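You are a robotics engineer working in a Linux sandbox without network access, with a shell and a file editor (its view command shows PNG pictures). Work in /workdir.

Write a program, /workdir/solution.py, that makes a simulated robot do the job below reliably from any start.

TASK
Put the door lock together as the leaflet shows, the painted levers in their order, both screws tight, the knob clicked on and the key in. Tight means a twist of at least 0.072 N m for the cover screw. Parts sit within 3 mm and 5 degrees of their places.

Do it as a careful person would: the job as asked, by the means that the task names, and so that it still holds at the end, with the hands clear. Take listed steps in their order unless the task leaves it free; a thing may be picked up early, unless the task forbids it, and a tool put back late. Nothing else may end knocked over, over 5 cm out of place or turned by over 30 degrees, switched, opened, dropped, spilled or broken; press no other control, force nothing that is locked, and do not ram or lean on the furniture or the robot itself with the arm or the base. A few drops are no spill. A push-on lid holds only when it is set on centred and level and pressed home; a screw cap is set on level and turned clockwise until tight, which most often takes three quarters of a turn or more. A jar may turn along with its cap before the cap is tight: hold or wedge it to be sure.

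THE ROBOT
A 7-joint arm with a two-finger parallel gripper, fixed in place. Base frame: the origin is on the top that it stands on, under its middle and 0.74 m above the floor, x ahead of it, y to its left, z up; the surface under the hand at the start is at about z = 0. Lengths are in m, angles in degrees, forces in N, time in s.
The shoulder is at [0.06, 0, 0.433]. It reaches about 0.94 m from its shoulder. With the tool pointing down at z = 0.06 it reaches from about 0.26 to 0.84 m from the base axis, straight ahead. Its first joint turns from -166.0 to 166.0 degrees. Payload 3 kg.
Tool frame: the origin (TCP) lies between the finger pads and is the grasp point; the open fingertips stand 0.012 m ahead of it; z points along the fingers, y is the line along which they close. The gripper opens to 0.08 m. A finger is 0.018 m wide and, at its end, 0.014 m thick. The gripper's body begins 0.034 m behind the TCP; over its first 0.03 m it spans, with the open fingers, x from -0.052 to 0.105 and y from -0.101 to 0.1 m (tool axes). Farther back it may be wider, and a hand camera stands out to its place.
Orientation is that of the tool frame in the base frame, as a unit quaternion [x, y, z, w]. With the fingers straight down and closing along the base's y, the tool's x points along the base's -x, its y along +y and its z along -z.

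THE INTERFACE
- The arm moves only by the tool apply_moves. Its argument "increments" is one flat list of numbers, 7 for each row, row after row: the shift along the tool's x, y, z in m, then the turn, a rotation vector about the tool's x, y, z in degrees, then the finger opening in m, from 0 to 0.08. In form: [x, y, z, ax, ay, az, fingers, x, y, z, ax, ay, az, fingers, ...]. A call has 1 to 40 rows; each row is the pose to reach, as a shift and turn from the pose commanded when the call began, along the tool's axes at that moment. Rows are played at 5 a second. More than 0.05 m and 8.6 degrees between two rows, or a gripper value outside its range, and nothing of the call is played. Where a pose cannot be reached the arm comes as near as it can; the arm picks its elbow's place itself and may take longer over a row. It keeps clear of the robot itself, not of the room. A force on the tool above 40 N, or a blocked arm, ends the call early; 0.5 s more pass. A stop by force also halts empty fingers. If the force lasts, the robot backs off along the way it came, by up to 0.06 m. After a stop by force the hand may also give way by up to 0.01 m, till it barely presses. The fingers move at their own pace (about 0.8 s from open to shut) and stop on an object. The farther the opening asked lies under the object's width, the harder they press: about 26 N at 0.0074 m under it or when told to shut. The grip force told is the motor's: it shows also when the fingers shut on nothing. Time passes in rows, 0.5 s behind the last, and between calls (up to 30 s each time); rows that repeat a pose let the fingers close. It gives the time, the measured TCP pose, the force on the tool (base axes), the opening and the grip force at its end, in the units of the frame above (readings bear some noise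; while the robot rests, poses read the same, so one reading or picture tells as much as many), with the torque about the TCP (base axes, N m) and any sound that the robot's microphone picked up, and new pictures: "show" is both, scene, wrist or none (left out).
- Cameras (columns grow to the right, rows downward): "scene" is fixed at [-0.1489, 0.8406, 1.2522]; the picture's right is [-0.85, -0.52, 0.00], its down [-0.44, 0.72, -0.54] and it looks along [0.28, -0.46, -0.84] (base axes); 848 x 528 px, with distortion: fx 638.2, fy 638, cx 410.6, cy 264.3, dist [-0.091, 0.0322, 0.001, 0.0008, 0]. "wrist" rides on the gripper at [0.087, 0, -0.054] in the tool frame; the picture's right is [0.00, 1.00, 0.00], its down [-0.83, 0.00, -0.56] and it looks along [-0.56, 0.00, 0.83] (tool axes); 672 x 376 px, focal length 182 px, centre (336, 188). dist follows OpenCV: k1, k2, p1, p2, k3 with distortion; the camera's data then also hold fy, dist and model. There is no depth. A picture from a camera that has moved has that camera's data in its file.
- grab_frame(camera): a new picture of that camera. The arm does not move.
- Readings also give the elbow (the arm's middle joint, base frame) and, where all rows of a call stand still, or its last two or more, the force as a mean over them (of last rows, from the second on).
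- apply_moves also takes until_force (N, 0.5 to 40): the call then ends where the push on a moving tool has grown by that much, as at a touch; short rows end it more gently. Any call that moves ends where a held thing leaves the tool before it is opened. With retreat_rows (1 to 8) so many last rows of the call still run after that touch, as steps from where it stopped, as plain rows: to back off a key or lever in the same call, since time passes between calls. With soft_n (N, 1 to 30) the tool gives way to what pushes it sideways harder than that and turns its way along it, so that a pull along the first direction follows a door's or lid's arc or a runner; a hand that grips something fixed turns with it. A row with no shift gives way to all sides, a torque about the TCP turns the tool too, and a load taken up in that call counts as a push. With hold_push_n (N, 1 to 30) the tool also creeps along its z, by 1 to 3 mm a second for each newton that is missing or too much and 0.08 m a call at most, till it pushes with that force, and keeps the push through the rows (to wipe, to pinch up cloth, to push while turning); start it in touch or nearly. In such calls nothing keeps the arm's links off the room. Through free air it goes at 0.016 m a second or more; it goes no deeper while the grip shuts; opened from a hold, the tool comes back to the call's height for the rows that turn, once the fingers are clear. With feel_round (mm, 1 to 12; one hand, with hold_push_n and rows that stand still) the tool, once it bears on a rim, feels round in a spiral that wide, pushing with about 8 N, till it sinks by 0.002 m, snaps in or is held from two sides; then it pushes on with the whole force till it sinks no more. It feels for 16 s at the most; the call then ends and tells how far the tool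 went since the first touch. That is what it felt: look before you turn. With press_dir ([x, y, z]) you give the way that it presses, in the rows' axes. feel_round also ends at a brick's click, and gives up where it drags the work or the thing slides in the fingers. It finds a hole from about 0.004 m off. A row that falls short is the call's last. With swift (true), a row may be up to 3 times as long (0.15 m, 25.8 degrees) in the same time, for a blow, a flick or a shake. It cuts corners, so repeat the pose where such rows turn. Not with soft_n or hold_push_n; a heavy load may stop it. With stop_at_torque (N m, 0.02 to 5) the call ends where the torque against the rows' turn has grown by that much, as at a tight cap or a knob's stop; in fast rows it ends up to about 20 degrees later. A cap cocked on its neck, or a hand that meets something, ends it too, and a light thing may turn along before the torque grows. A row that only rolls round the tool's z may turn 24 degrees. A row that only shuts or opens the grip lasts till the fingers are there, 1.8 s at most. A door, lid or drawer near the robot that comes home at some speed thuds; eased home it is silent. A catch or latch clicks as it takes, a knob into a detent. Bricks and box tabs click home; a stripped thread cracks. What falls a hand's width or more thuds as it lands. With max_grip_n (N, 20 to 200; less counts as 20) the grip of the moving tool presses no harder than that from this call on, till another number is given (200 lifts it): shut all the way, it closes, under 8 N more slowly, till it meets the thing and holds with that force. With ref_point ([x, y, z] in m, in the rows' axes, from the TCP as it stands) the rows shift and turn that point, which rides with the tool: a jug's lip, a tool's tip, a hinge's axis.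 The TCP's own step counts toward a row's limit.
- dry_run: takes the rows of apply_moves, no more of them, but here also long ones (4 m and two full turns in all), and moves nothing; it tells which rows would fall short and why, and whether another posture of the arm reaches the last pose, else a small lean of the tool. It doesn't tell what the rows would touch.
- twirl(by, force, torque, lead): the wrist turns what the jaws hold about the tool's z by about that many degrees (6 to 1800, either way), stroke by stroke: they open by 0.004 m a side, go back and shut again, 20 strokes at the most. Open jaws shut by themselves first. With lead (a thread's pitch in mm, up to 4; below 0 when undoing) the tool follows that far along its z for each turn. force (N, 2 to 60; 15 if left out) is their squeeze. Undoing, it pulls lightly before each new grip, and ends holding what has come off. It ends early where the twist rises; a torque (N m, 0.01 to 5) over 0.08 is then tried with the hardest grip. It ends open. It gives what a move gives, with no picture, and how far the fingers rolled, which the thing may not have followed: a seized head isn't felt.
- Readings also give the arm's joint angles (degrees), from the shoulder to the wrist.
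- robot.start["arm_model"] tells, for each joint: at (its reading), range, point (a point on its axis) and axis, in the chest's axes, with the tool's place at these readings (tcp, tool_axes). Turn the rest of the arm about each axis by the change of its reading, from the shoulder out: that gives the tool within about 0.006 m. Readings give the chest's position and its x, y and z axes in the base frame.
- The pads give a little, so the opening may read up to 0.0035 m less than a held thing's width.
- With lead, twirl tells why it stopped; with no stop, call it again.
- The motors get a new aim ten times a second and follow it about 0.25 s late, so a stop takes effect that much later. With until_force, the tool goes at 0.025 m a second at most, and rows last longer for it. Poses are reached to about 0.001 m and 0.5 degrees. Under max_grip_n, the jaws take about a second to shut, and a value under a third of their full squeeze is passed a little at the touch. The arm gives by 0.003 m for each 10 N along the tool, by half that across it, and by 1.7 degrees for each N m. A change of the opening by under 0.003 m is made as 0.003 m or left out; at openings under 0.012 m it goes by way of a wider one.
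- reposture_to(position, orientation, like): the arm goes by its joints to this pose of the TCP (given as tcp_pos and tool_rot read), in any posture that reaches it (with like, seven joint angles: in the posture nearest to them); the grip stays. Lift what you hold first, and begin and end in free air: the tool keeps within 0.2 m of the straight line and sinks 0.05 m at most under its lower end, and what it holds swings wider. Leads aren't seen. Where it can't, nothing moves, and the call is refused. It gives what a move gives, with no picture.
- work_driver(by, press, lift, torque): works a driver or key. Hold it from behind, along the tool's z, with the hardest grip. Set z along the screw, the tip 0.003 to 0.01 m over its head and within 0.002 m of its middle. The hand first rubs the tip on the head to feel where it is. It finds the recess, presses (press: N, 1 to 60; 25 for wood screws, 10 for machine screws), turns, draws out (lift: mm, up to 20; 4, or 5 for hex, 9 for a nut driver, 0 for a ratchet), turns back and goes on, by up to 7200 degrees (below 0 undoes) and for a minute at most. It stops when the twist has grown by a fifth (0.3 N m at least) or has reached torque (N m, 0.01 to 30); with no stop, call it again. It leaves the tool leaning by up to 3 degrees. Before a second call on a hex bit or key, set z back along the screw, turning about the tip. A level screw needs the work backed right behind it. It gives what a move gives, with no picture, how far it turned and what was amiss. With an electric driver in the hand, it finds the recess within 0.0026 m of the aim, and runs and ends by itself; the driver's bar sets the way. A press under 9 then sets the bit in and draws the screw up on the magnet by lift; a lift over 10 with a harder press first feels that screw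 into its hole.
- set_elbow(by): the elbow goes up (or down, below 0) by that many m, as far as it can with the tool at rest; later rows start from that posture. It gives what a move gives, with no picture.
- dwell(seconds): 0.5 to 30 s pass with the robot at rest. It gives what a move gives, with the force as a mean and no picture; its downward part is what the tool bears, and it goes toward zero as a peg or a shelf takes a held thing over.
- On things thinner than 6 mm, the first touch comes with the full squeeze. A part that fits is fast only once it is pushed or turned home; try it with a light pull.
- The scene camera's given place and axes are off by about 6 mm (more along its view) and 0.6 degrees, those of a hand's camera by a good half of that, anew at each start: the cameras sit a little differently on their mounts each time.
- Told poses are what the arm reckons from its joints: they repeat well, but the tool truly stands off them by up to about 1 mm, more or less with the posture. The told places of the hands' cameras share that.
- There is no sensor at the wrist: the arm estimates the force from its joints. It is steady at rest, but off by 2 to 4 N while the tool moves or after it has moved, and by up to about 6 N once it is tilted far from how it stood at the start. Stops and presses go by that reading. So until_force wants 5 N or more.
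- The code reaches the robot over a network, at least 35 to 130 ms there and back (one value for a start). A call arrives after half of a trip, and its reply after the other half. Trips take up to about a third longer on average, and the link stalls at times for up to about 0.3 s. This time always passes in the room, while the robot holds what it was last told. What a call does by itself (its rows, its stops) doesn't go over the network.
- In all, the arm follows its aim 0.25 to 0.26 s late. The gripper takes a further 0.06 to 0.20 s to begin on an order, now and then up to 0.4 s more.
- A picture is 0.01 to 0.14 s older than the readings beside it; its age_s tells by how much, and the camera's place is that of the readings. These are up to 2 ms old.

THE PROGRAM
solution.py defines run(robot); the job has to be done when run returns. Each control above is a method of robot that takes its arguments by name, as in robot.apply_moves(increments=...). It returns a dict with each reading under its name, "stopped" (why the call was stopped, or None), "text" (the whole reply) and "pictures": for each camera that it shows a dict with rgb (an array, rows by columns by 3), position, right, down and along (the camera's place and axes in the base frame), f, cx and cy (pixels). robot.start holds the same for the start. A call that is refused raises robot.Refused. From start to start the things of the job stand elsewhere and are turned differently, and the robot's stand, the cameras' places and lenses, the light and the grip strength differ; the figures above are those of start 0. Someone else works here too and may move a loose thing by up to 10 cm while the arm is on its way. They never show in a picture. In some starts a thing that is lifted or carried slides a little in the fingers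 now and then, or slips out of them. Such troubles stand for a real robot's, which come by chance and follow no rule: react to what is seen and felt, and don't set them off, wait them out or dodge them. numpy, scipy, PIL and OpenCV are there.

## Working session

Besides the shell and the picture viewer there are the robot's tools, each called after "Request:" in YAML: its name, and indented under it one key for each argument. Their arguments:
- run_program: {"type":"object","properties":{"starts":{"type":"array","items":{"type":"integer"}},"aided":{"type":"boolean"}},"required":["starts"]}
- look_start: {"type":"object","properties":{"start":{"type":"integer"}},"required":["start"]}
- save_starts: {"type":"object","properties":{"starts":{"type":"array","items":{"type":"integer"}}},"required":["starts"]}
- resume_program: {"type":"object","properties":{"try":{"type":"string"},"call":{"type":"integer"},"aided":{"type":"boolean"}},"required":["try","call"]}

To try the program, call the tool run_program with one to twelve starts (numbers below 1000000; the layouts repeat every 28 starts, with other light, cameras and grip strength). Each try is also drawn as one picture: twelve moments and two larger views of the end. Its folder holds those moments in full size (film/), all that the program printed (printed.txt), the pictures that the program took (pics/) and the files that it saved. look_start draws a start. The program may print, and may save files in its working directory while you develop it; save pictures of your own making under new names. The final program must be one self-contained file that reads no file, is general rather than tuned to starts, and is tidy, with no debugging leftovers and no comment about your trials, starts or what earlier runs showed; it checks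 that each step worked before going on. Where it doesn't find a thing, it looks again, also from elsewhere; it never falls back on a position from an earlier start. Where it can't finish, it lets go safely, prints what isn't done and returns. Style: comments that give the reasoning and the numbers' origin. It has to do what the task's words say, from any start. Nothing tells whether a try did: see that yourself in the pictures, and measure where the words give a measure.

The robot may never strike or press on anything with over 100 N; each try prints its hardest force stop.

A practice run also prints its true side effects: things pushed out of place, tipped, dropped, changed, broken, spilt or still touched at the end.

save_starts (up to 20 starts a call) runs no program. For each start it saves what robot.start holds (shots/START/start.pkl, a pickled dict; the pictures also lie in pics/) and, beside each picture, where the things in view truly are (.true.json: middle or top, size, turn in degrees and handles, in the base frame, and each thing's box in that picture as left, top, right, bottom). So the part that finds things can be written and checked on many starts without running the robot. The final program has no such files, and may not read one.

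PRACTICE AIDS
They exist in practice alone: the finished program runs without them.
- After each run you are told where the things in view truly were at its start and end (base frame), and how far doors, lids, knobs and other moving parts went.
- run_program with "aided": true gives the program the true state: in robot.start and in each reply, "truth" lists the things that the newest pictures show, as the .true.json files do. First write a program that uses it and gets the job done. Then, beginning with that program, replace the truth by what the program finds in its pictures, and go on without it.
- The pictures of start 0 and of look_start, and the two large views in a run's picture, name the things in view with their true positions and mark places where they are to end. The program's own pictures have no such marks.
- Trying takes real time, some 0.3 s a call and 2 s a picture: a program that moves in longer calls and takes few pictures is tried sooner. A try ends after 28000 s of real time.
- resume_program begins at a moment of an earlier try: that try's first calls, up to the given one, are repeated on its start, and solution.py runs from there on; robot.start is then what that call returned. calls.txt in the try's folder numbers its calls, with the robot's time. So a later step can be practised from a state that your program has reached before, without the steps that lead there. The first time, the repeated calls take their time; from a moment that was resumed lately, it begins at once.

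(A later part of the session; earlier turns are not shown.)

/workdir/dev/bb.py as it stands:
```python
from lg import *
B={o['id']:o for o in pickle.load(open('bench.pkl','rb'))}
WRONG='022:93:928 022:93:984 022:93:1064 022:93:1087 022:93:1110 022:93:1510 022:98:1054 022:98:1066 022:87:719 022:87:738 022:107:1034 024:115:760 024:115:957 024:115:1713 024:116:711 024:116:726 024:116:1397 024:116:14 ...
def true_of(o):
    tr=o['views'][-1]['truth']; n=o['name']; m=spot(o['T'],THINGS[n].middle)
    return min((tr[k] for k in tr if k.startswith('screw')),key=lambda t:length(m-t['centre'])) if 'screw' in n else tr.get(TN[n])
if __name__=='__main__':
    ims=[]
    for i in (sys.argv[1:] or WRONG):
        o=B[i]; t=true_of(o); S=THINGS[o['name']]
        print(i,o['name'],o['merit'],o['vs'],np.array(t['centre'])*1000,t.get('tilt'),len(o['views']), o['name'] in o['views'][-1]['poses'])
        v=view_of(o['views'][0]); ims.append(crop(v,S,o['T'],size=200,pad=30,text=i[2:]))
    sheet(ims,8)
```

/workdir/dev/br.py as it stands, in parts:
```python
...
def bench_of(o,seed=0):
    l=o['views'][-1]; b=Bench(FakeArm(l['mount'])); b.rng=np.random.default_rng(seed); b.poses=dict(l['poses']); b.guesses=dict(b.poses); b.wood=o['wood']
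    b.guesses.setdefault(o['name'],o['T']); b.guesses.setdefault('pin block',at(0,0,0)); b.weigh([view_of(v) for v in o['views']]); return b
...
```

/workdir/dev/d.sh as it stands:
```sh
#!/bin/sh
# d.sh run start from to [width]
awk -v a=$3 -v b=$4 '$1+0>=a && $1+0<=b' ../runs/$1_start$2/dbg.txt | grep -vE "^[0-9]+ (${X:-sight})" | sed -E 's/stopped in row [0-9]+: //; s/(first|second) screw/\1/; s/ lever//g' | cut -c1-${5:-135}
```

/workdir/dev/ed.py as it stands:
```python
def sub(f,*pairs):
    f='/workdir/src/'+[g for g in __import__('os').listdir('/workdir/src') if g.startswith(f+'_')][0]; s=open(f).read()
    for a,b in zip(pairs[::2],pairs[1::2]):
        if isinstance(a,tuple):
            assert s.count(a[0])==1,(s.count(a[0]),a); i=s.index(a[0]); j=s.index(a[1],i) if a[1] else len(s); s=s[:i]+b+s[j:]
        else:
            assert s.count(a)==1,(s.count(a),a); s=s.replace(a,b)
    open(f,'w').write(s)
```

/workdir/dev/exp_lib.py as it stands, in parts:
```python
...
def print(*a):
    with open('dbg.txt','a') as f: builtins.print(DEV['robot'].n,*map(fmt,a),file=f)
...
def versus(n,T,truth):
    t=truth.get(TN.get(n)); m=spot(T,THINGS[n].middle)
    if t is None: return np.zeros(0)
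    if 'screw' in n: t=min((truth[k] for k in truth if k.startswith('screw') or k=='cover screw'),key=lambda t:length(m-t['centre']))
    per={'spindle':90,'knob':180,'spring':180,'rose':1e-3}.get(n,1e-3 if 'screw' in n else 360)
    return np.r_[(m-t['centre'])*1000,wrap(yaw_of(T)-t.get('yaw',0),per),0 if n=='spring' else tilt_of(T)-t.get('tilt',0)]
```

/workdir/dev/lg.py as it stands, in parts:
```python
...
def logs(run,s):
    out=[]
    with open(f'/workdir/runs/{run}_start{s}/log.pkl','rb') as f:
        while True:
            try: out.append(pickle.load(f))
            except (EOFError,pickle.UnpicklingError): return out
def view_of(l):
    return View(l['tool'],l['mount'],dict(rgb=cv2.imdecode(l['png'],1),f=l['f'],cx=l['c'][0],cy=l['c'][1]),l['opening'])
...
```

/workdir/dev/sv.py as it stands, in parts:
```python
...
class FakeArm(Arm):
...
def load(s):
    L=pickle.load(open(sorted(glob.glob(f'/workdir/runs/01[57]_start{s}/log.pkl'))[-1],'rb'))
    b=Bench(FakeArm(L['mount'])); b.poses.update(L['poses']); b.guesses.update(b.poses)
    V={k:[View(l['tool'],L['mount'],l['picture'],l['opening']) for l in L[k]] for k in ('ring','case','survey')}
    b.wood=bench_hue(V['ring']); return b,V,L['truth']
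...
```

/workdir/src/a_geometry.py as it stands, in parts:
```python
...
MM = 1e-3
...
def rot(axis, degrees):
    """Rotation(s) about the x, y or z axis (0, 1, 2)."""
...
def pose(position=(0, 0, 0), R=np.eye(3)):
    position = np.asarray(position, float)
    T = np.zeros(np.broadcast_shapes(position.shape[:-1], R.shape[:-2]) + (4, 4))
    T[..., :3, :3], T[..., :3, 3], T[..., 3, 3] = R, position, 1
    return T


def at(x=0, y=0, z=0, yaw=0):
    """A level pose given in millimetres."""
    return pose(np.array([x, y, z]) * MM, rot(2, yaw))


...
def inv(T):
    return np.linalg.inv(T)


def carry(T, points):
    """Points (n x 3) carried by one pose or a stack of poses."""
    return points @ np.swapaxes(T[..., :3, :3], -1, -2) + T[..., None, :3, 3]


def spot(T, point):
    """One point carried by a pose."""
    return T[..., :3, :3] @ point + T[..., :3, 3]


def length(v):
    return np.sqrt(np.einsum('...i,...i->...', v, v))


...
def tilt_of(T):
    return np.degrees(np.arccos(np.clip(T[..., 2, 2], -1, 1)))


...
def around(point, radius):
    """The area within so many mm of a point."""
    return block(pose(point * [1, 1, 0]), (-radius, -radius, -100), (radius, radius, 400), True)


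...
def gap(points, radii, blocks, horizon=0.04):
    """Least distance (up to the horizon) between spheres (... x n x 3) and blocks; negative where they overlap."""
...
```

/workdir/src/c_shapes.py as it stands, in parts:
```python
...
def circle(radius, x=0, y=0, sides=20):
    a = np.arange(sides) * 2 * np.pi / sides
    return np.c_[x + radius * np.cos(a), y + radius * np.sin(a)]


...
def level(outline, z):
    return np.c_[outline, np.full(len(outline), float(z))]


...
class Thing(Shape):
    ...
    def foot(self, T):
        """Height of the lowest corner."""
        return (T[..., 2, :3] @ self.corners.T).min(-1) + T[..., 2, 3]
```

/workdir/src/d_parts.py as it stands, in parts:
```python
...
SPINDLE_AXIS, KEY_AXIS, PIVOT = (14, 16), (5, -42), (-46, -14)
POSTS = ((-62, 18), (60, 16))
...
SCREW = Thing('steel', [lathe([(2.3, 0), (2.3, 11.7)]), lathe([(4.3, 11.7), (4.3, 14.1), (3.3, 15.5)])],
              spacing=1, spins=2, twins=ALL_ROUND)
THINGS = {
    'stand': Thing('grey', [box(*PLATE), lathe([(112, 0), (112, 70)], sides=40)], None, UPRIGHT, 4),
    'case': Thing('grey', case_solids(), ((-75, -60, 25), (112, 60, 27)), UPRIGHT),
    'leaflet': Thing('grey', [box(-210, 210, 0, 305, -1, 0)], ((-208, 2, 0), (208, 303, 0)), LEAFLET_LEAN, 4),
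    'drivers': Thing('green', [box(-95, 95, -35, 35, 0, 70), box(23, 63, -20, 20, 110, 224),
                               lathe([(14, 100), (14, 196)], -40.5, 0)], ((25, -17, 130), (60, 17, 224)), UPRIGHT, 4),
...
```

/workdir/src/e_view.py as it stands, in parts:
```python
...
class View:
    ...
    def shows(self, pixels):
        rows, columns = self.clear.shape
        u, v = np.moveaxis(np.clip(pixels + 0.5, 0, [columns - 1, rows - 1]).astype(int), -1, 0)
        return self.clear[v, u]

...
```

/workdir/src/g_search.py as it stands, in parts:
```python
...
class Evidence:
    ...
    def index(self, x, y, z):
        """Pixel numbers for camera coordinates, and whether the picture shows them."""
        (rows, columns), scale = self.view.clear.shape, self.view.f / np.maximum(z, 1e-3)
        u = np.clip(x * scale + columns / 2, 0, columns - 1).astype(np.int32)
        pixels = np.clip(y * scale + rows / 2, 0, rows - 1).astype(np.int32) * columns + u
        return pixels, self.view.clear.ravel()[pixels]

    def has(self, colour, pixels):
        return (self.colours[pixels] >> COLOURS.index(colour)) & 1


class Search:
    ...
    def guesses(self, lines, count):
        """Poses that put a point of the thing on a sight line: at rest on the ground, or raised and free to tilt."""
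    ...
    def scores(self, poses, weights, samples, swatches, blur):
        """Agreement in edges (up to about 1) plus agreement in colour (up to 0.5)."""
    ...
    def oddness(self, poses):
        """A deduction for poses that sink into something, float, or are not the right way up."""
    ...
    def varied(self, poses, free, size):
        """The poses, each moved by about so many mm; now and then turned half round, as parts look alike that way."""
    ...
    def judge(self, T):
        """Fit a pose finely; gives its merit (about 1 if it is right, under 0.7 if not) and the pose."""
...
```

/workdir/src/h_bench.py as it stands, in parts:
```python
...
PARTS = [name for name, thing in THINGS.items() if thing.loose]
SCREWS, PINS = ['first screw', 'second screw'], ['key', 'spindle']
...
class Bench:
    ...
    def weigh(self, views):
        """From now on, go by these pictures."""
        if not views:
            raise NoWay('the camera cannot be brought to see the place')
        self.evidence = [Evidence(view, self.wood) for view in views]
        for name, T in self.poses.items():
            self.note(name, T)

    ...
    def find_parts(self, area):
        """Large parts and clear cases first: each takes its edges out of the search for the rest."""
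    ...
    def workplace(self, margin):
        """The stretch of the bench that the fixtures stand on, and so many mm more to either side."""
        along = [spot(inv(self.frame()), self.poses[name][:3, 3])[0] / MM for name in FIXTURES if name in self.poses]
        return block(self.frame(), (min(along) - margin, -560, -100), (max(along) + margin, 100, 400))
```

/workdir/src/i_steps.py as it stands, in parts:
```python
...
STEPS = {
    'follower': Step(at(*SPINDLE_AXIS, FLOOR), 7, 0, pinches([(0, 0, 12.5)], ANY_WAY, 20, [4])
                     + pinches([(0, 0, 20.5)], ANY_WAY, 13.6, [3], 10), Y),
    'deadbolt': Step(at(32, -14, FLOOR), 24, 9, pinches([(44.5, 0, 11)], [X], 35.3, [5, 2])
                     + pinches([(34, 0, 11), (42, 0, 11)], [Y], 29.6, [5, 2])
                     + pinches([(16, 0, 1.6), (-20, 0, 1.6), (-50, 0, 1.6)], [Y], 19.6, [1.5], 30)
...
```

View /workdir/v/a.png

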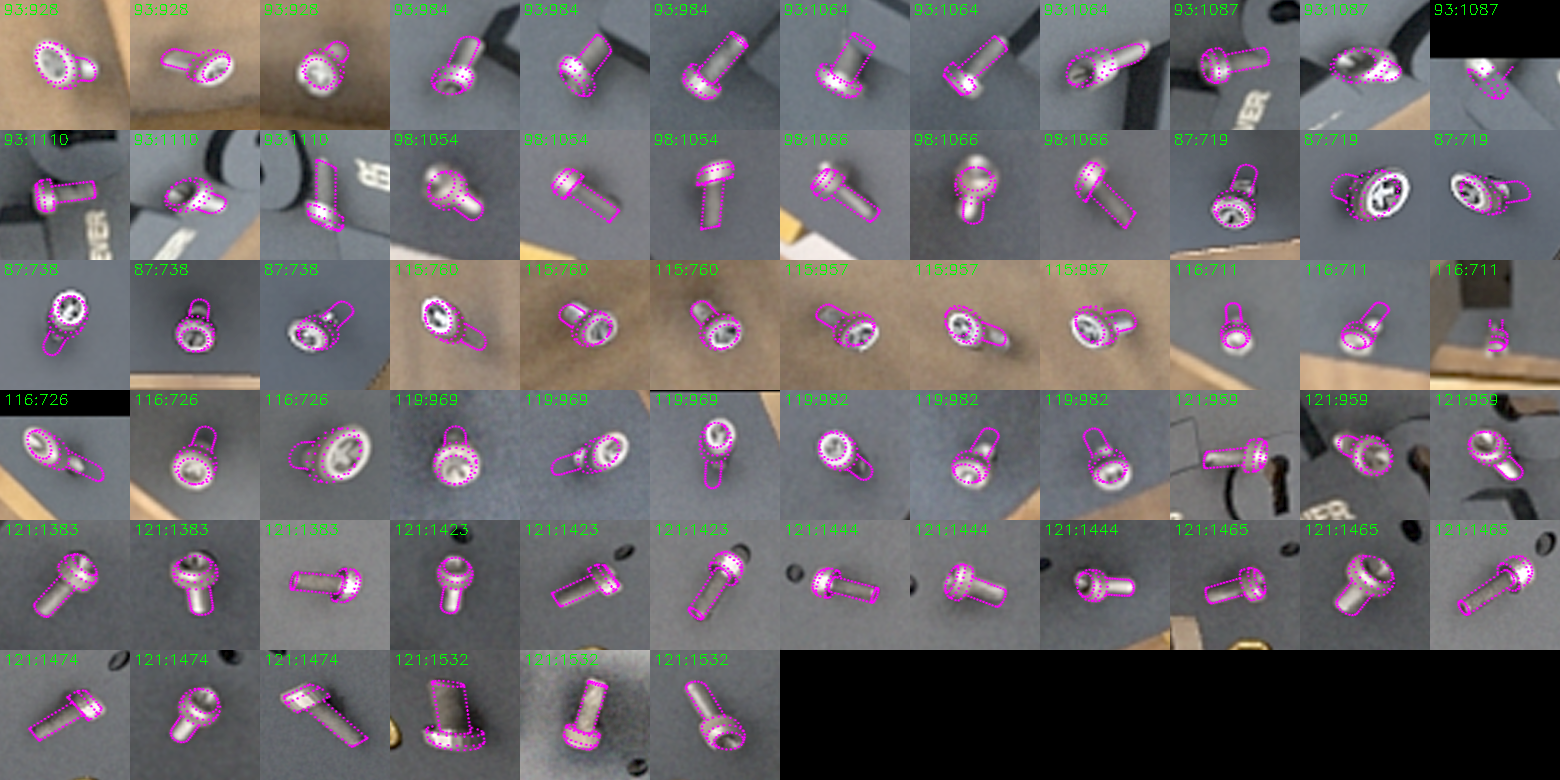

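```bash
cd /workdir/dev; cat > e1.py <<'EOF'
from ed import sub
sub('g',('''    def oddness(self''','''    def varied('''),'''    def oddness(self, poses):
        """A deduction for poses that sink into something, float, or are not the right way up."""
        thing = self.thing
        if not thing.loose:
            return np.zeros(len(poses))
        sunk = (gap(carry(poses, thing.inner[:12])[..., None, :], 0, self.solids, 0.0) < -1.5 * MM).mean(1)
        points = carry(poses, thing.samples[0][:120])
        floating = np.minimum(gap(points, 0, self.blocks, 15 * MM), thing.foot(poses))
        return (0.5 * sunk + 0.1 * np.clip(self.depth_in_cover(points) - 1.2, 0, 3)
                + 0.02 * np.maximum(floating / MM - 2.5, 0) + 0.05 * np.minimum(tilt_of(poses) / 60, 1) * (thing.spins != 0))

    def depth_in_cover(self, points):
        """How many mm the lowest of the points is under the top of the cover, other than in one of its holes."""
        if self.cover is None:
            return 0
        points = carry(inv(self.cover), points) / MM
        closed = (np.abs(points[..., :2]) < THINGS['cover'].high[:2] / MM - 2).all(-1)
        for centre, radius in COVER_HOLES:
            closed &= length(points[..., :2] - centre) > radius + 1
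        return ((2.5 - points[..., 2]) * closed).max(-1)

''',"        self.cover = bench.poses.get('cover')\n","""        # Small parts also lie on the cover, where that is level.
        cover = bench.poses.get('cover')
        self.cover = cover if self.thing.colour == 'steel' and cover is not None and tilt_of(cover) < 2 else None
""","""the bench, or the cover, where small parts also lie.\"\"\"
        if self.cover is None or not self.thing.loose:""","""the bench or the cover.\"\"\"
        if self.cover is None:""")
sub('d',"POSTS = ((-62, 18), (60, 16))\n","POSTS = ((-62, 18), (60, 16))\nCOVER_HOLES = ((POSTS[0], 3.1), (POSTS[1], 3.1), (SPINDLE_AXIS, 7.7), ((5, -46.5), 10))\n")
EOF
python3 e1.py; time timeout -s INT 500 python3 br.py w
```

```text
022:93:928 first  0.63 0.38 [-4.8  3.1  5.1 -0.  64.2] BAD
022:93:1110 first  0.64 0.66 [-0.9  0.6  0.3 -0.  -0.4] 
022:93:1510 key 0.82 0.56 [ 2.8  1.8  0.3  2.5 -1.6] BAD
022:98:1054 second 0.6 0.57 [-2.   0.6 -0.1 -0.  10.6] 
022:98:1066 second 0.73 0.66 [-1.8  0.2  0.1  0.   8.3] 
022:87:738 second 0.5 0.38 [-64.7 -34.2   3.8   0.   98.4] BAD
022:107:1034 key 0.57 0.56 [   0.6    2.    -1.4 -178.1   -3.3] BAD
024:115:760 second 0.45 0.42 [ 2.7  1.  -0.9  0.  75.5] BAD
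024:115:957 second 0.66 0.52 [-0.   0.3 -4.5  0.  81. ] BAD
024:116:711 second 0.54 0.59 [ -10.2 -152.8  -24.     0.    60.2] BAD
024:116:726 second 0.54 0.42 [ 1.7 -2.   4.   0.  60. ] BAD
024:116:1397 key 0.78 0.77 [-11.7  -0.6  -3.   -0.5 -28. ] BAD
024:116:1445 key 0.45 0.32 [148.   35.1  89.3  20.4 -83.1] BAD
024:117:1281 key 0.78 0.58 [ -6.4  16.3  -1.6  -0.2 -14. ] BAD
024:117:1326 key 0.74 0.41 [ -2.9   3.1   0.9 -14.6 118.7] BAD
024:117:1437 key 0.62 0.61 [-1.5 -0.3 -3.7 -9.3  3.2] BAD
024:119:969 second 0.48 0.69 [-0.1  0.6  1.9  0.   0. ] 
024:119:982 second 0.57 0.32 [-42.1  -7.9 -12.2  -0.   26.1] BAD
17 of 31 merits old/new [[57. 65. 75.]
 [66. 77. 83.]] time 0.957105628612903
real	0m35.202s
user	1m6.751s
sys	0m0.980s
```

View /workdir/v/a.png

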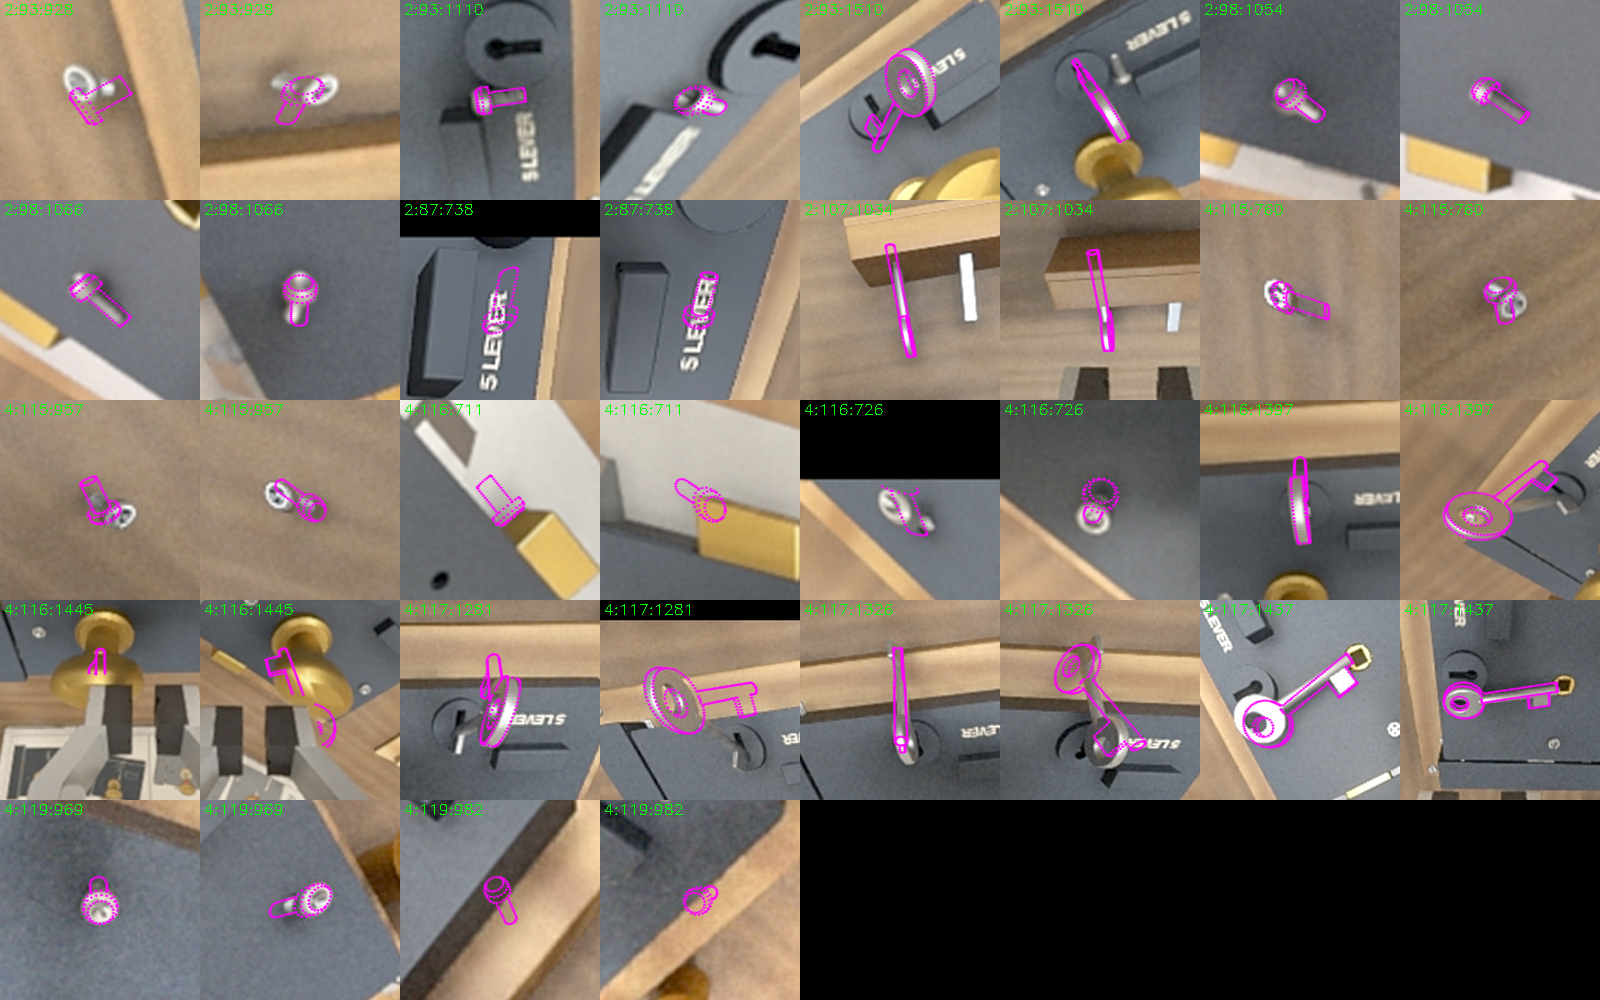

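```bash
cd /workdir/dev; cat > e1.py <<'EOF'
from ed import sub
sub('d',"((5, -46.5), 10))","((5, -46.5), 13))","SPINDLE_AXIS, KEY_AXIS, PIVOT = (14, 16), (5, -42), (-46, -14)\n","SPINDLE_AXIS, KEY_AXIS, PIVOT = (14, 16), (5, -42), (-46, -14)\nKEY_BOW = 59.7\n","circle(13, 0, 59.7)","circle(13, 0, KEY_BOW)")
sub('g',"        # Small parts also lie on the cover, where that is level.\n","""        # The two screws are alike, and the one must not be taken for the other as well.
        self.solids += [around(spot(T, thing.middle), 11) for thing, T in self.others if thing is self.thing]
        # Small parts also lie on the cover, where that is level.
""")
sub('h',"""        results = [search.judge(T) for T in guesses + [self.guesses.get(name)] if T is not None]
""","""        # A pin that was dropped may have gone into its hole, where little of it shows.
        if guesses and thing.colour == 'steel' and 'cover' in self.fitted:
            guesses.append(self.poses['case'] @ STEPS[name].seat)
        results = [search.judge(T) for T in guesses + [self.guesses.get(name)] if T is not None]
""","""        if guesses and name in PARTS:
""","""        if guesses and name == 'key':
            # The key's round bow fits whichever way its dull shank points.
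            swings = pose(KEY_BOW * MM * Z, rot(0, np.arange(-56, 57, 7))) @ at(z=-KEY_BOW)
            results += [search.judge(T) for T in max(results, key=first)[1] @ swings]
        if guesses and name in PARTS:
""")
EOF
python3 e1.py; sed -i "s/b.wood=o\['wood'\]/b.wood=o['wood']; b.fitted=['cover'] if 'cover' in b.poses and length((b.poses['cover']-b.poses['case'])[:2,3])<.005 else []/" br.py;  timeout -s INT 500 python3 br.py w;  time timeout -s INT 500 python3 br.py g 1
```

```text
022:93:928 first  0.63 0.2 [ 18.5 -15.6  46.2   0.    0. ] BAD
022:93:1110 first  0.64 0.66 [-0.9  0.6  0.3 -0.  -0.4] 
022:98:1054 second 0.6 0.57 [-2.   0.6 -0.1 -0.  10.6] 
022:98:1066 second 0.73 0.66 [-1.8  0.2  0.1  0.   8.3] 
022:87:719 second 0.54 0.24 [-9.8  8.  17.4  0.  29.1] BAD
022:87:738 second 0.5 0.38 [-64.7 -34.2   3.8   0.   98.4] BAD
022:107:1034 key 0.57 0.57 [   0.8    2.3   -1.  -177.9   -2.7] BAD
024:115:760 second 0.45 0.17 [-11.8  -3.8  10.2  -0.    0. ] BAD
024:115:957 second 0.66 0.16 [ 2.6 -9.9 -0.2 -0.   0. ] BAD
024:116:711 second 0.54 0.59 [ -10.2 -152.8  -24.     0.    60.2] BAD
024:116:726 second 0.54 0.21 [40.9  3.3  8.1  0.   0. ] BAD
024:116:1397 key 0.78 0.83 [-2.8 -0.  -1.   1.  -4.3] BAD
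024:116:1445 key 0.45 0.32 [148.   35.1  89.3  20.4 -83.1] BAD
024:117:1281 key 0.78 0.8 [-2.4  3.3 -0.3  1.3 -7.9] BAD
024:117:1409 key 0.67 0.65 [  1.2  -1.1  -2.4 -12.3   3.7] BAD
024:119:969 second 0.48 0.38 [-12.3  23.5 -11.4   0.   43.4] BAD
024:119:982 second 0.57 0.32 [-42.1  -7.9 -12.2  -0.   26.1] BAD
17 of 31 merits old/new [[61. 65. 79.]
 [66. 78. 85.]] time 1.1163558982580644
019:11:689 second 0.69 0.69 [-0.3  0.9  0.6  0.   2.8] 
019:22:926 second 0.71 0.7 [ 0.6 -1.3  0.6 -0.   2.8] 
019:22:958 second 0.67 0.69 [-1.1 -0.2  0.7  0.   1.3] 
019:22:1024 second 0.68 0.65 [ 0.4  0.   0.8 -0.   0.5] 
019:22:1057 second 0.69 0.67 [-0.7 -0.9  0.7 -0.   1.1] 
019:26:584 first  0.67 0.66 [ 0.9 -1.2 -0.2  0.   0.7] 
019:26:654 first  0.6 0.6 [ 0.8 -1.5 -0.3  0.   3.3] 
019:26:675 first  0.63 0.63 [ 0.9 -1.4 -0.4 -0.   2.1] 
019:26:720 first  0.64 0.63 [ 0.2 -0.4 -0.1  0.   0. ] 
019:26:794 first  0.6 0.6 [ 0.6 -0.2 -0.3  0.   1.3] 
019:26:863 first  0.63 0.64 [ 0.3  0.9 -0.3  0.   1.5] 
019:26:897 first  0.61 0.62 [ 0.  -0.1 -0.2 -0.   0.6] 
019:26:932 first  0.65 0.66 [ 0.6 -0.1 -0.4 -0.   2.2] 
019:26:967 first  0.65 0.64 [ 0.4 -0.1 -0.4 -0.   1.8] 
022:104:1546 first  0.8 0.8 [ 2.8 -1.3 -0.3 -0.   0. ] BAD
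022:107:1058 key 0.64 0.66 [ -0.3   1.1  -0.2 179.2  -0.5] BAD
022:111:1028 key 0.96 0.97 [  -0.2   -0.7    0.  -125.5    0.5] BAD
022:111:1044 key 0.97 0.97 [-0.3 -0.7  0.4 13.2 -0.2] BAD
022:111:1215 key 0.97 0.97 [ -0.1  -0.5  -0.1 -26.5   0.2] BAD
022:111:1232 key 0.96 0.96 [ -0.3  -0.7  -0.  -14.5   0.2] BAD
022:98:1096 second 0.64 0.65 [ 1.3 -0.7 -0.3  0.   1.6] 
022:98:1506 spindl 0.8 0.73 [  0.8  -0.5  -0.8 -21.4   1.6] BAD
024:116:1088 spindl 0.92 0.91 [-0.8  0.7  0.5 30.8 -0.9] BAD
024:116:1470 key 0.88 0.88 [ 0.   0.4  0.6 31.1 -1.2] BAD
024:116:1506 key 0.96 0.96 [-0.8  0.3  0.6 33.1 -1.1] BAD
024:117:862 second 0.7 0.69 [-0.8  0.  -0.3  0.   3.5] 
024:117:976 second 0.68 0.68 [-0.7  0.2 -0.3 -0.   1. ] 
024:117:1202 key 0.94 0.92 [-1.6  2.3 -0.1  0.4 -4. ] BAD
024:117:1462 key 0.9 0.9 [ 0.4  0.3  0.8 36.9  1.4] BAD
024:117:1473 key 0.92 0.93 [ 0.5  0.3  0.2 64.1  0.2] BAD
024:117:1480 key 0.88 0.88 [ -0.3   1.    0.6 -75.7  -1.1] BAD
024:119:504 yellow 1.06 1.1 [ 95.8  22.5 -14.5 -72.7 178.9] BAD
024:121:1252 first  0.67 0.65 [-1.   0.1 -0.3  0.   1.5] 
024:121:1342 second 0.7 0.69 [-1.1  0.1 -0.3 -0.   1.2] 
79 of 94 merits old/new [[ 65.  84. 113.]
 [ 65.  81. 113.]] time 0.996121633340426
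real	1m25.528s
user	2m45.503s
sys	0m2.080s
```

View /workdir/v/a.png

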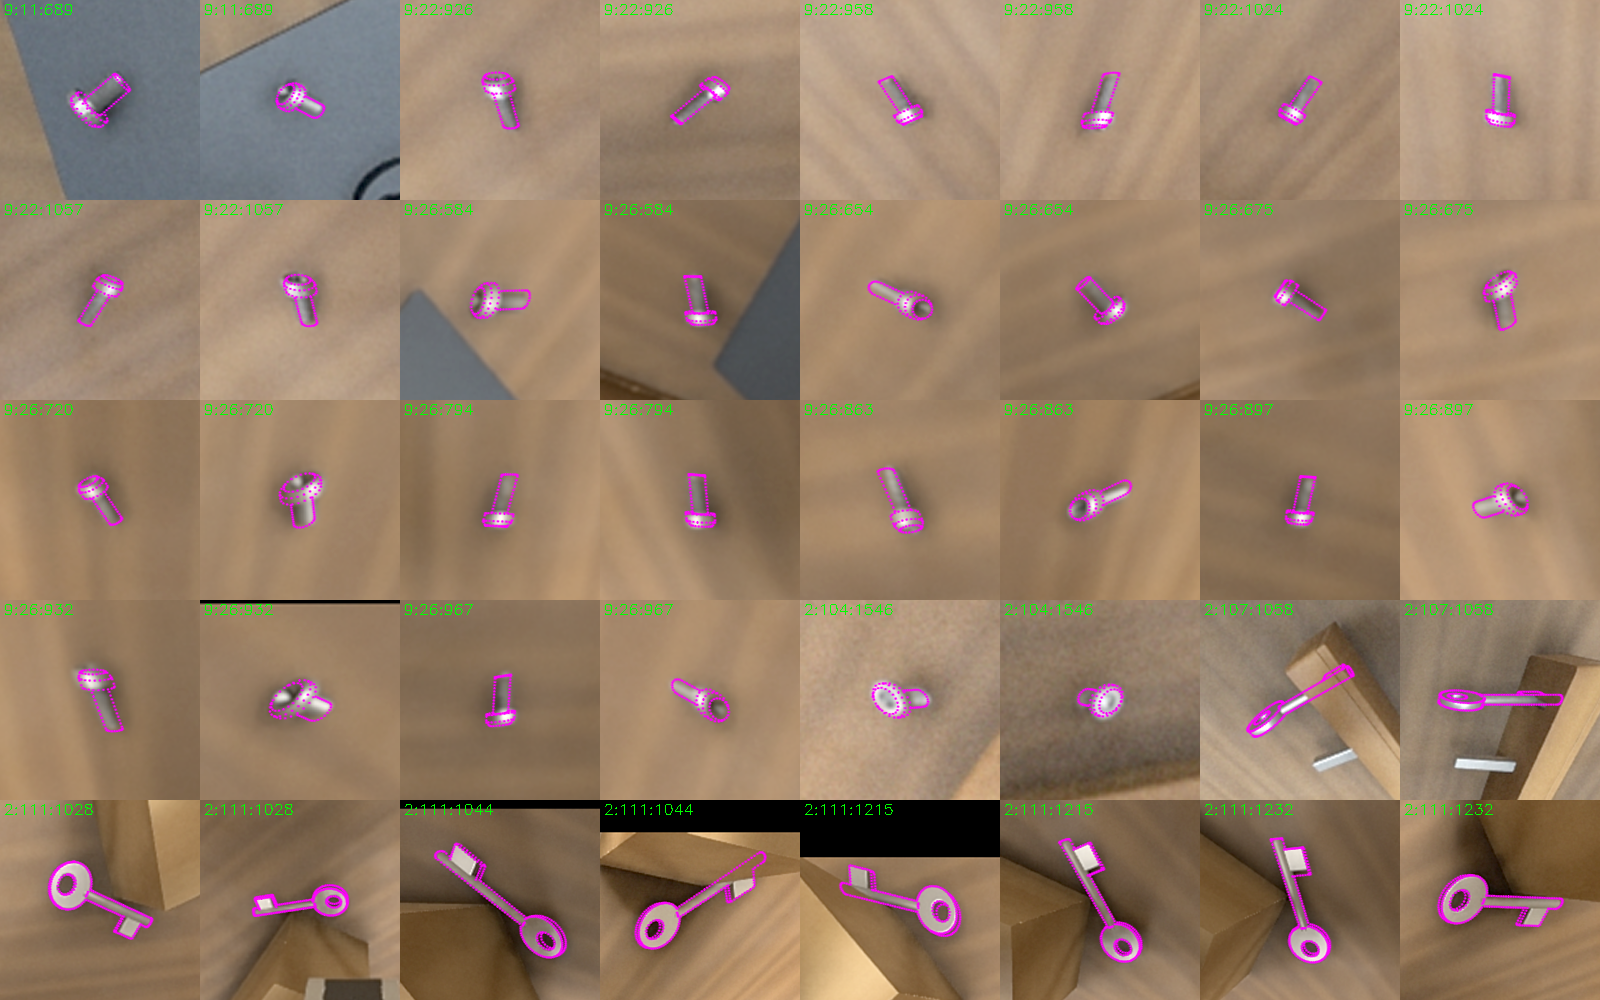

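```bash
cd /workdir/dev; cat > e1.py <<'EOF'
from ed import sub
sub('g',"""        score = self.scores(T[None], weights[:, None] / max(weights.sum(), 1e-6), 300, 48, 1)[0]
""","""        weights = weights[:, None] / max(weights.sum(), 1e-6)
        score = self.scores(T[None], weights, 300, 48, 1)[0] + (self.loneness(T, weights) if thing is SCREW else 0)
""",'''    def judge(self, T):''','''    def loneness(self, T, weights):
        """A screw shows few clear edges. What else tells it is that it is a spot of steel with none round it."""
        halo = spot(T, SCREW.middle) + level(circle(14), 0) * MM
        shares = [picture.has('steel', picture.index(*carry(inv(picture.view.T), halo).T)[0]).mean() for picture in self.evidence]
        return 0.22 - 0.9 * (shares @ weights)[0]

    def judge(self, T):''')
EOF
python3 e1.py; cat > sb.py <<'EOF'
from br import *
import re
def cases():
    out=[]
    for d in sorted(glob.glob('/workdir/runs/02[24]_start*')):
        run,s=re.findall(r'(\d+)_start(\d+)',d)[0]
        if s in('104','118','130'): continue
        st=sorted(int(re.findall(r'state(\d+)',f)[0]) for f in glob.glob(d+'/state*.pkl'))
        if not st: continue
        out.append((run,s,0,st[0]))
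        ev=[(int(l.split()[0]),l) for l in open(d+'/dbg.txt') if l.split() and l.split()[0].isdigit()]
        for (a,_),(b,l) in zip(ev,ev[1:]):
            if b-a>55 and 'inspect' in l and 'screw' in l and sum(o[:2]==(run,s) for o in out)<3: out.append((run,s,a,b-9))
    return out
def one(c):
    run,s,a,e=c; d=f'/workdir/runs/{run}_start{s}'; S=pickle.load(open(glob.glob(d+'/state*.pkl')[0] if a else d+f'/state{e}.pkl','rb'))
    L=[l for l in logs(run,s) if l['tag']=='look' and a<l['n']<=e and np.allclose(l['mount'],S['mount'])]
    b=Bench(FakeArm(S['mount'])); b.poses=dict(L[-1]['poses'] if a else S['poses']); b.wood=S['wood']
    b.fitted=[n for n in PARTS if n in b.poses and length((b.poses[n]-b.poses['case']@STEPS[n].seat)[:2,3])<.003]
    names=[n for n in SCREWS+PINS if n not in b.fitted]
    for n in names: b.poses.pop(n,None)
    b.guesses=dict(b.poses); b.weigh([view_of(l) for l in L]); t=time.process_time(); b.find_parts(b.workplace(300))
    r=f'{c} {len(L)} {time.process_time()-t:.0f}s '
    for n in names:
        vs=versus(n,b.guesses[n],L[-1]['truth']); r+=f" {n[:3]} {b.merits[n]:.2f}"+(f' BAD{vs}' if length(vs[:3])>4 or abs(vs[3])>20 else '')
    print(r,flush=True)
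if __name__=='__main__':
    with Pool(2) as p: p.map(one,cases(),1)
EOF
timeout -s INT 100 python3 br.py 024:116:711 022:98:1054 024:121:959 022:93:1110; time timeout -s INT 450 python3 sb.py
```

```text
024:116:711 second 0.54 0.51 [ -14.  -149.8  -21.9    0.    33.5] BAD
3 of 4 merits old/new [[61. 64. 77.]
 [71. 73. 89.]] time 1.0368598315000002
('022', '107', 0, 121) 21 6s  fir 1.07 sec 1.03 BAD[ -53.3 -156.6   -0.2    0.     0. ] key 0.89 spi 0.89
('022', '102', 0, 120) 20 10s  fir 1.04 BAD[-156.6  315.3  -13.3    0.     0. ] sec 0.87 key 0.89 spi 0.91
('022', '109', 0, 102) 21 7s  fir 1.05 BAD[-31.  -89.   -3.2   0.    0. ] sec 0.99 key 0.90 spi 0.90
('022', '111', 0, 129) 24 12s  fir 1.03 sec 0.85 BAD[-131.8 -425.1    2.2   -0.     0. ] key 0.90 spi 0.86
('022', '87', 0, 131) 23 12s  fir 1.04 sec 0.86 key 0.98 spi 0.87
('022', '87', 738, 831) 23 11s  sec 0.41 BAD[237.7 236.9 -32.1  -0.   41.9] key 0.95 spi 0.86
('022', '87', 840, 926) 26 9s  sec 0.83 key 0.94 spi 0.90
('022', '88', 0, 119) 23 7s  fir 1.03 BAD[  93.5 -210.7   -0.3    0.     0. ] sec 0.93 key 0.78 spi 0.89
('022', '90', 0, 111) 22 11s  fir 0.99 BAD[  77.  -248.8   -3.2   -0.     0. ] sec 0.94 key 0.91 spi 0.89
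('022', '92', 0, 142) 25 7s  fir 1.02 BAD[ -40.2 -110.1   -0.2    0.     0. ] sec 0.96 key 0.85 spi 0.87
('022', '93', 0, 120) 24 10s  fir 0.92 BAD[224.  315.   -1.2  -0.  -47. ] sec 0.79 key 0.87 spi 0.95
('022', '93', 984, 1055) 21 14s  fir 0.99 BAD[ -29.5 -239.6  -43.2    0.   -78. ] sec 0.64 BAD[ 2.1 -2.2  4.8  0.  71.9] key 0.89 spi 0.95
('024', '112', 0, 119) 22 7s  fir 1.00 BAD[  25.3 -152.5   -0.3   -0.     0. ] sec 0.96 key 0.88 spi 0.88
('024', '113', 0, 110) 21 7s  fir 1.12 BAD[-229.4 -217.4   -0.2   -0.     0. ] sec 1.08 key 0.93 spi 0.87
('022', '98', 0, 138) 24 24s  fir 0.98 sec 0.96 BAD[ -83.7 -219.3   -0.2    0.     0. ] key 0.73 spi 0.80
('024', '114', 0, 121) 21 7s  fir 1.07 sec 1.01 BAD[  57.6 -111.    -0.3    0.     0. ] key 0.90 spi 0.87
('024', '115', 0, 130) 24 11s  fir 1.03 BAD[ -83.6 -310.7    3.8    0.   -78. ] sec 0.83 key 0.87 spi 0.88
('024', '115', 1007, 1091) 24 15s  fir 0.84 BAD[-427.6 -417.5   -0.4    0.     2.4] sec 0.79 key 0.98 spi 0.88
('024', '115', 1100, 1188) 27 17s  fir 0.86 BAD[-427.9 -418.9   -0.2   -0.     1.1] sec 0.85 key 0.95 spi 0.94
('024', '116', 0, 114) 21 11s  fir 0.90 sec 0.84 BAD[  93.  -210.5   -0.3    0.     0. ] key 0.82 spi 0.89
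('024', '117', 0, 147) 23 7s  fir 1.01 sec 0.95 BAD[230.2  75.7  -0.2   0.    0. ] key 0.95 spi 0.86
('024', '116', 726, 810) 23 20s  sec 0.97 BAD[  84.2 -415.3  -40.2    0.     0. ] key 0.75 spi 0.91
('024', '119', 0, 134) 24 8s  fir 1.04 sec 0.99 BAD[-228.6  241.5   -0.2   -0.     0. ] key 0.88 spi 0.88
('024', '119', 982, 1064) 22 5s  sec 1.03 BAD[ 319.5 -437.6  -40.2   -0.     0. ] key 0.86 spi 0.86
('024', '120', 0, 104) 20 7s  fir 1.00 sec 0.98 BAD[ 41.  109.7  -0.2   0.    0. ] key 0.86 spi 0.88
('024', '121', 0, 119) 22 10s  fir 0.99 BAD[225.3 314.   -1.2  -0.  -47. ] sec 0.76 key 0.87 spi 0.83
real	3m20.669s
user	6m23.821s
sys	0m2.624s
```

```bash
cd /workdir/dev; X='sight|peck|standoff|down|shut' ./d.sh 024 113 895 1075 130; grep -n "def calibrate" -A45 ../src/e_view.py; cat ../src/f_arm.py
```

```text
898 watch spindle 0.76 0.76 [0 0.1 0 0 0 0.1] vs [0.1 0.9 0.3 -0.4 0.1]
900 watch spindle 0.79 0.79 [0 0.1 0 0 0 0] vs [0.7 0.7 0 -0.4 0.1]
903 watch spindle 0.6 0.6 [0 0 0 0 0 0] vs [0.2 0.2 -0.1 -0.9 0.4]
909 check spindle 0.69 0.21 [-0.2 0.4 0 0 0.1 0.2] vs [0.5 0.7 0.1 -0.5 0.1]
909 FITTED spindle t=3117 cpu=111 sim=1886 mem=253
919 inspect rose 3 1.29 vs [1.2 1.6 0.1 0 179.6]
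919 plan rose 122.26 39.82 53.82 [] False [0.5 5.8 -8.9 -100 -90.5 -51]
930 held rose 0.32 vs [-2.4 1.9 0.1 0 179.6]
933 watch rose 0.27 0.27 [0 0 0 0 0 0] vs [-3 1.7 0.3 0 179.6]
933 rose: the rose cannot be set down as it is held.
939 watch rose 0.28 0.28 [0 0 0 0 0 0] vs [-0.8 4.3 -0.3 0 179.5]
954 inspect rose 3 1.27 vs [1.3 1.5 0.3 0 178.9]
954 plan rose 102.55 40.0 54.0 [] False [3.8 0 -6.9 -161 0 -80.5]
965 held rose 0.78 vs [1.5 0.8 0.3 0 178.9]
968 watch rose 0.77 0.77 [0 0 0.2 0 0 0] vs [1.4 1.3 -0.2 0 178.7]
973 watch rose 0.82 0.82 [0 0 0.2 0 0 0] vs [0.7 0.9 -0.1 0 179]
988 inspect rose 3 1.28 vs [0.6 0.8 0.1 0 179.5]
988 plan rose 103.8 40.0 54.0 [] False [3.6 0 -7 -161.5 0 -79.6]
1000 held rose 0.87 vs [0.2 0.4 0.1 0 179.5]
1003 watch rose 0.83 0.83 [0 0 0.3 0 0 0] vs [0.4 0.7 -0.4 0 179.5]
1012 watch rose 0.87 0.87 [0 0 0.2 0 -0.1 0] vs [1.8 1 -0.2 0 179.3]
1029 inspect rose 3 1.24 vs [1.1 1.5 0.1 0 179.5]
1029 plan rose 102.95 40.0 54.0 [] False [3.5 0.9 -7 -154.5 -20.4 -76.2]
1040 held rose 0.85 vs [1.4 2.1 0.1 0 179.5]
1043 watch rose 0.83 0.83 [0 0 0.3 0 0 0] vs [1.3 1.3 -0.7 0 179.5]
1048 watch rose 0.87 0.87 [0 0.1 0.3 0 0 0] vs [1.7 0.8 -0.3 0 179.4]
1064 inspect rose 3 1.24 vs [0.7 1.2 0.9 0 0]
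1064 plan rose 4.7 40.0 54.0 [] True [0 0 13.5 0 0 -150]
1073 held rose 0.77 vs [0.9 1.3 0.9 0 0.2]
142:def calibrate(views, mount, case):
143-    """Fit the camera's mount and the case's pose together; gives both, and the share of the case's edges found.
144-
145-    The case fixes how the camera is turned, the finger pads where it sits. Each picture
146-    may also be shifted by a few tenths of a mm, as the arm's reckoning varies with its posture.
147-    """
148-    stiffness = 1 / np.r_[2, 2, 2, 0.5, 0.5, 0.5, 5, 5, 1, 0.1, 0.1, 2, np.full(3 * len(views), 0.35)] ** 2
149-    total, shape = np.zeros(len(stiffness)), THINGS['case']
150-    # The edges of the walls run a few mm apart, and a fit can lock onto the wrong ones: it is begun from nine places.
151-    starts = pose(grid([-5, 0, 5], [-5, 0, 5], [-case[2, 3] / MM]) * MM) @ case
152-    case, _ = max((fit(shape, T, views, [5, 5, 1, 0.1, 0.1, 2]) for T in starts), key=second)
153-    for reach in np.geomspace(5, 1.2, 12):
154-        H, g = np.diag(stiffness), -stiffness * total
155-        for view, own in zip(views, np.arange(12, len(total)).reshape(-1, 3)):
156-            view.remount(mount)
157-            T = pose(total[own] * MM) @ case
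158-            match = Match(view, shape, T, view.edge_points(shape, T), reach)
159-            terms = [(match, np.c_[-match.jacobian(view.T), match.jacobian(T), match.slopes], np.r_[:12, own])]
160-            for T in finger_poses(view.tool, view.opening):
161-                shown = PAD.visible(spot(inv(T), view.eye))
162-                match = Match(view, PAD, T, shown[PAD.points[shown, 1] > 1.5 * MM], min(reach, 3))
163-                terms.append((match, -match.jacobian(view.T), np.r_[:6]))
164-            for match, J, columns in terms:
165-                H[np.ix_(columns, columns)] += J.T * match.weights @ J
166-                g[columns] += J.T * match.weights @ match.errors
167-        step = np.linalg.solve(H, g)
168-        total, mount, case = total + step, mount @ nudge(step[:6]), case @ nudge(step[6:12])
169-    return mount, case, fit(shape, case, views, [0.1] * 6, reach=1.2)[1]
# ----------------------------------------------------------------------------
# Moving the arm
# ----------------------------------------------------------------------------

class Setback(Exception):
    """A step did not work out; the text says how."""


class NoWay(Setback):
    """The arm cannot get somewhere; nothing was touched."""


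class NotFound(Setback):
    """A thing is nowhere to be seen."""


def rows_between(start, goal, step=0.03):
    """Poses on the straight way to the goal. A row may turn by 8.6 degrees at most."""
    way = inv(start) @ goal
    count = int(max(length(way[:3, 3]) / step, length(turn_of(way)) / 7)) + 1
    return between(start, goal, np.arange(1, count + 1) / count)


class Arm:
    def __init__(self, robot):
        self.robot, self.rng, self.mount = robot, np.random.default_rng(0), TOLD_MOUNT
        self.note(robot.start)
        self.aim, self.opening = self.T, min(self.width, 0.08)
        self.load, self.refused, self.gaps = np.zeros((0, 4)), [], []

    def note(self, reply):
        self.reply, self.stopped = reply, reply.get('stopped')
        self.q, self.force = np.array(reply['joint angles']), np.array(reply['ft_force'])
        self.T = pose(reply['tcp_pos'], Rotation.from_quat(reply['tool_rot']).as_matrix())
        self.width = reply['gripper_width']

    def heard(self):
        return ' '.join(line for line in self.reply['text'].splitlines() if 'heard' in line)

    def outline(self):
        """The hand and what it carries, as spheres."""
        return np.concatenate([hand_spheres(max(self.width, self.opening)), self.load])

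    def play(self, poses, opening=None, **options):
        """One row for each pose. Rows count from the pose last commanded, so that is kept track of."""
        self.opening = self.opening if opening is None else float(np.clip(opening, 0, 0.08))
        steps = inv(self.aim) @ np.array(poses)
        rows = np.c_[steps[:, :3, 3], turn_of(steps), np.full(len(steps), self.opening)]
        try:
            self.note(self.robot.apply_moves(increments=rows.ravel().tolist(), **options))
        except self.robot.Refused as refusal:
            raise Setback(f'a move was refused ({refusal})') from refusal
        self.aim = self.T if self.stopped else poses[-1]

    def line(self, goal, step=0.03, **options):
        poses = rows_between(self.aim, goal, step)
        for start in range(0, len(poses), 40):
            self.play(poses[start:start + 40], **options)
            if self.stopped:
                break

    def move(self, goal, step=0.03, **options):
        """A straight move on which nothing should be met."""
        self.line(goal, step, **options)
        if self.stopped or length((self.T - goal)[:3, 3]) > 6 * MM:
            self.aim = self.T
            raise Setback(f'the hand did not arrive ({self.stopped})')

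    def feel(self, goal, force=6, step=1.5 * MM):
        """A slow move that ends at a touch; tells whether there was one."""
        self.line(goal, step, until_force=force)
        return bool(self.stopped)

    def set_fingers(self, opening, **options):
        self.play([self.aim] * 3, opening, **options)

    def twirl(self, **options):
        """Turn what is between the fingers; gives how far they rolled."""
        self.note(self.robot.twirl(force=25, **options))
        self.aim = self.T
        return self.reply.get('fingers rolled', 0)

    def can_follow(self, poses):
        """Whether the controller, which keeps its own distance from the robot's body, would go that way."""
        steps = inv(self.aim) @ np.array(poses)
        rows = np.c_[steps[:, :3, 3], turn_of(steps), np.full(len(steps), self.opening)]
        return 'row' not in str(self.robot.dry_run(increments=rows.ravel().tolist()).get('would fall short'))

    def strain(self, q):
        """What speaks against postures: a leaning elbow, a joint near its end, a folded arm, an earlier refusal."""
        refused = sum(np.abs(q - other)[..., :6].max(-1) < 20 for other in self.refused)
        folded = np.maximum(q[..., 3] - 155, 0) * (1 + np.maximum(np.abs(q[..., 4]) - 40, 0) / 10)
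        return np.abs(q[..., 2]) + 10 * np.maximum(25 - slack(q), 0) + 3 * folded + 300 * refused

    def posture_for(self, path, blocks):
        """The best posture at the end of a path from which the arm can follow it back, and its strain; or None."""
        q = postures(path[0])
        q = q[slack(q) > 2]
        if not len(q):
            return None
        q = q[np.argsort(self.strain(q) + 0.3 * np.abs(q - self.q).sum(1))[:24]]
        q = np.concatenate([[q], *([follow(q, path[1:])] if len(path) > 1 else [])])
        room = clearance(q, PALM_SPHERES[:0], blocks).min(0)
        strain = self.strain(q).max(0) + 5 * np.maximum(30 - room / MM, 0)
        good = (room > 6 * MM) & (slack(q).min(0) > 2) & (clearance(q, PALM_SPHERES, []).min(0) > 2 * MM)
        best = np.where(good, strain + 0.3 * np.abs(q[-1] - self.q).sum(1), np.inf).argmin()
        return (q[-1, best], strain[best]) if good[best] else None

    def travel(self, goal, blocks):
        """Go to a posture by the joints, 25 mm clear of everything."""
        route = plan_route(self.q, goal, self.outline(), blocks, 25 * MM, self.rng)
        if route is None:
            self.refused.append(goal)
            raise NoWay('there is no free way for the arm')
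        for a, b in zip(route, route[1:]):
            count = int(np.abs((b - a) * [1, 1, 1, 1, 1, 1, 0.3]).max() / 60) + 1
            for q in np.linspace(a, b, count + 1)[1:]:
                if not self.reposture(q):
                    self.refused.append(goal)
                    raise NoWay('the arm refused a move')

    def reposture(self, q, halvings=2):
        """One leg of a route. If the controller refuses it, it is halved; a short rest is done as a straight move."""
        T = tool_pose(q)
        try:
            self.note(self.robot.reposture_to(position=T[:3, 3].tolist(), like=q.tolist(),
                                              orientation=Rotation.from_matrix(T[:3, :3]).as_quat().tolist()))
        except self.robot.Refused:
            if np.abs(q - self.q)[:6].max() > 16:
                return halvings and self.reposture((self.q + q) / 2, halvings - 1) and self.reposture(q, halvings - 1)
            if not self.can_follow([T]):
                return False
            self.line(T)
        self.aim = self.T if self.stopped else T
        if self.stopped:
            raise Setback(f'the arm was stopped on its way ({self.stopped})')
        return True

    def look(self):
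        self.play([self.aim], show='wrist')
        picture = self.reply['pictures']['wrist']
        # The camera's told place is steadier than the tool's; the mean gap between the two is that of its mount.
        steady = camera_pose(picture) @ inv(TOLD_MOUNT)
        way = inv(steady) @ self.T
        self.gaps.append(np.r_[way[:3, 3] / MM, turn_of(way)])
        # Counting the next rows from the measured pose takes out what the arm lags behind its aim.
        self.aim = self.T = steady @ nudge(np.mean(self.gaps, 0))
        return View(self.T, self.mount, picture, self.width)
```

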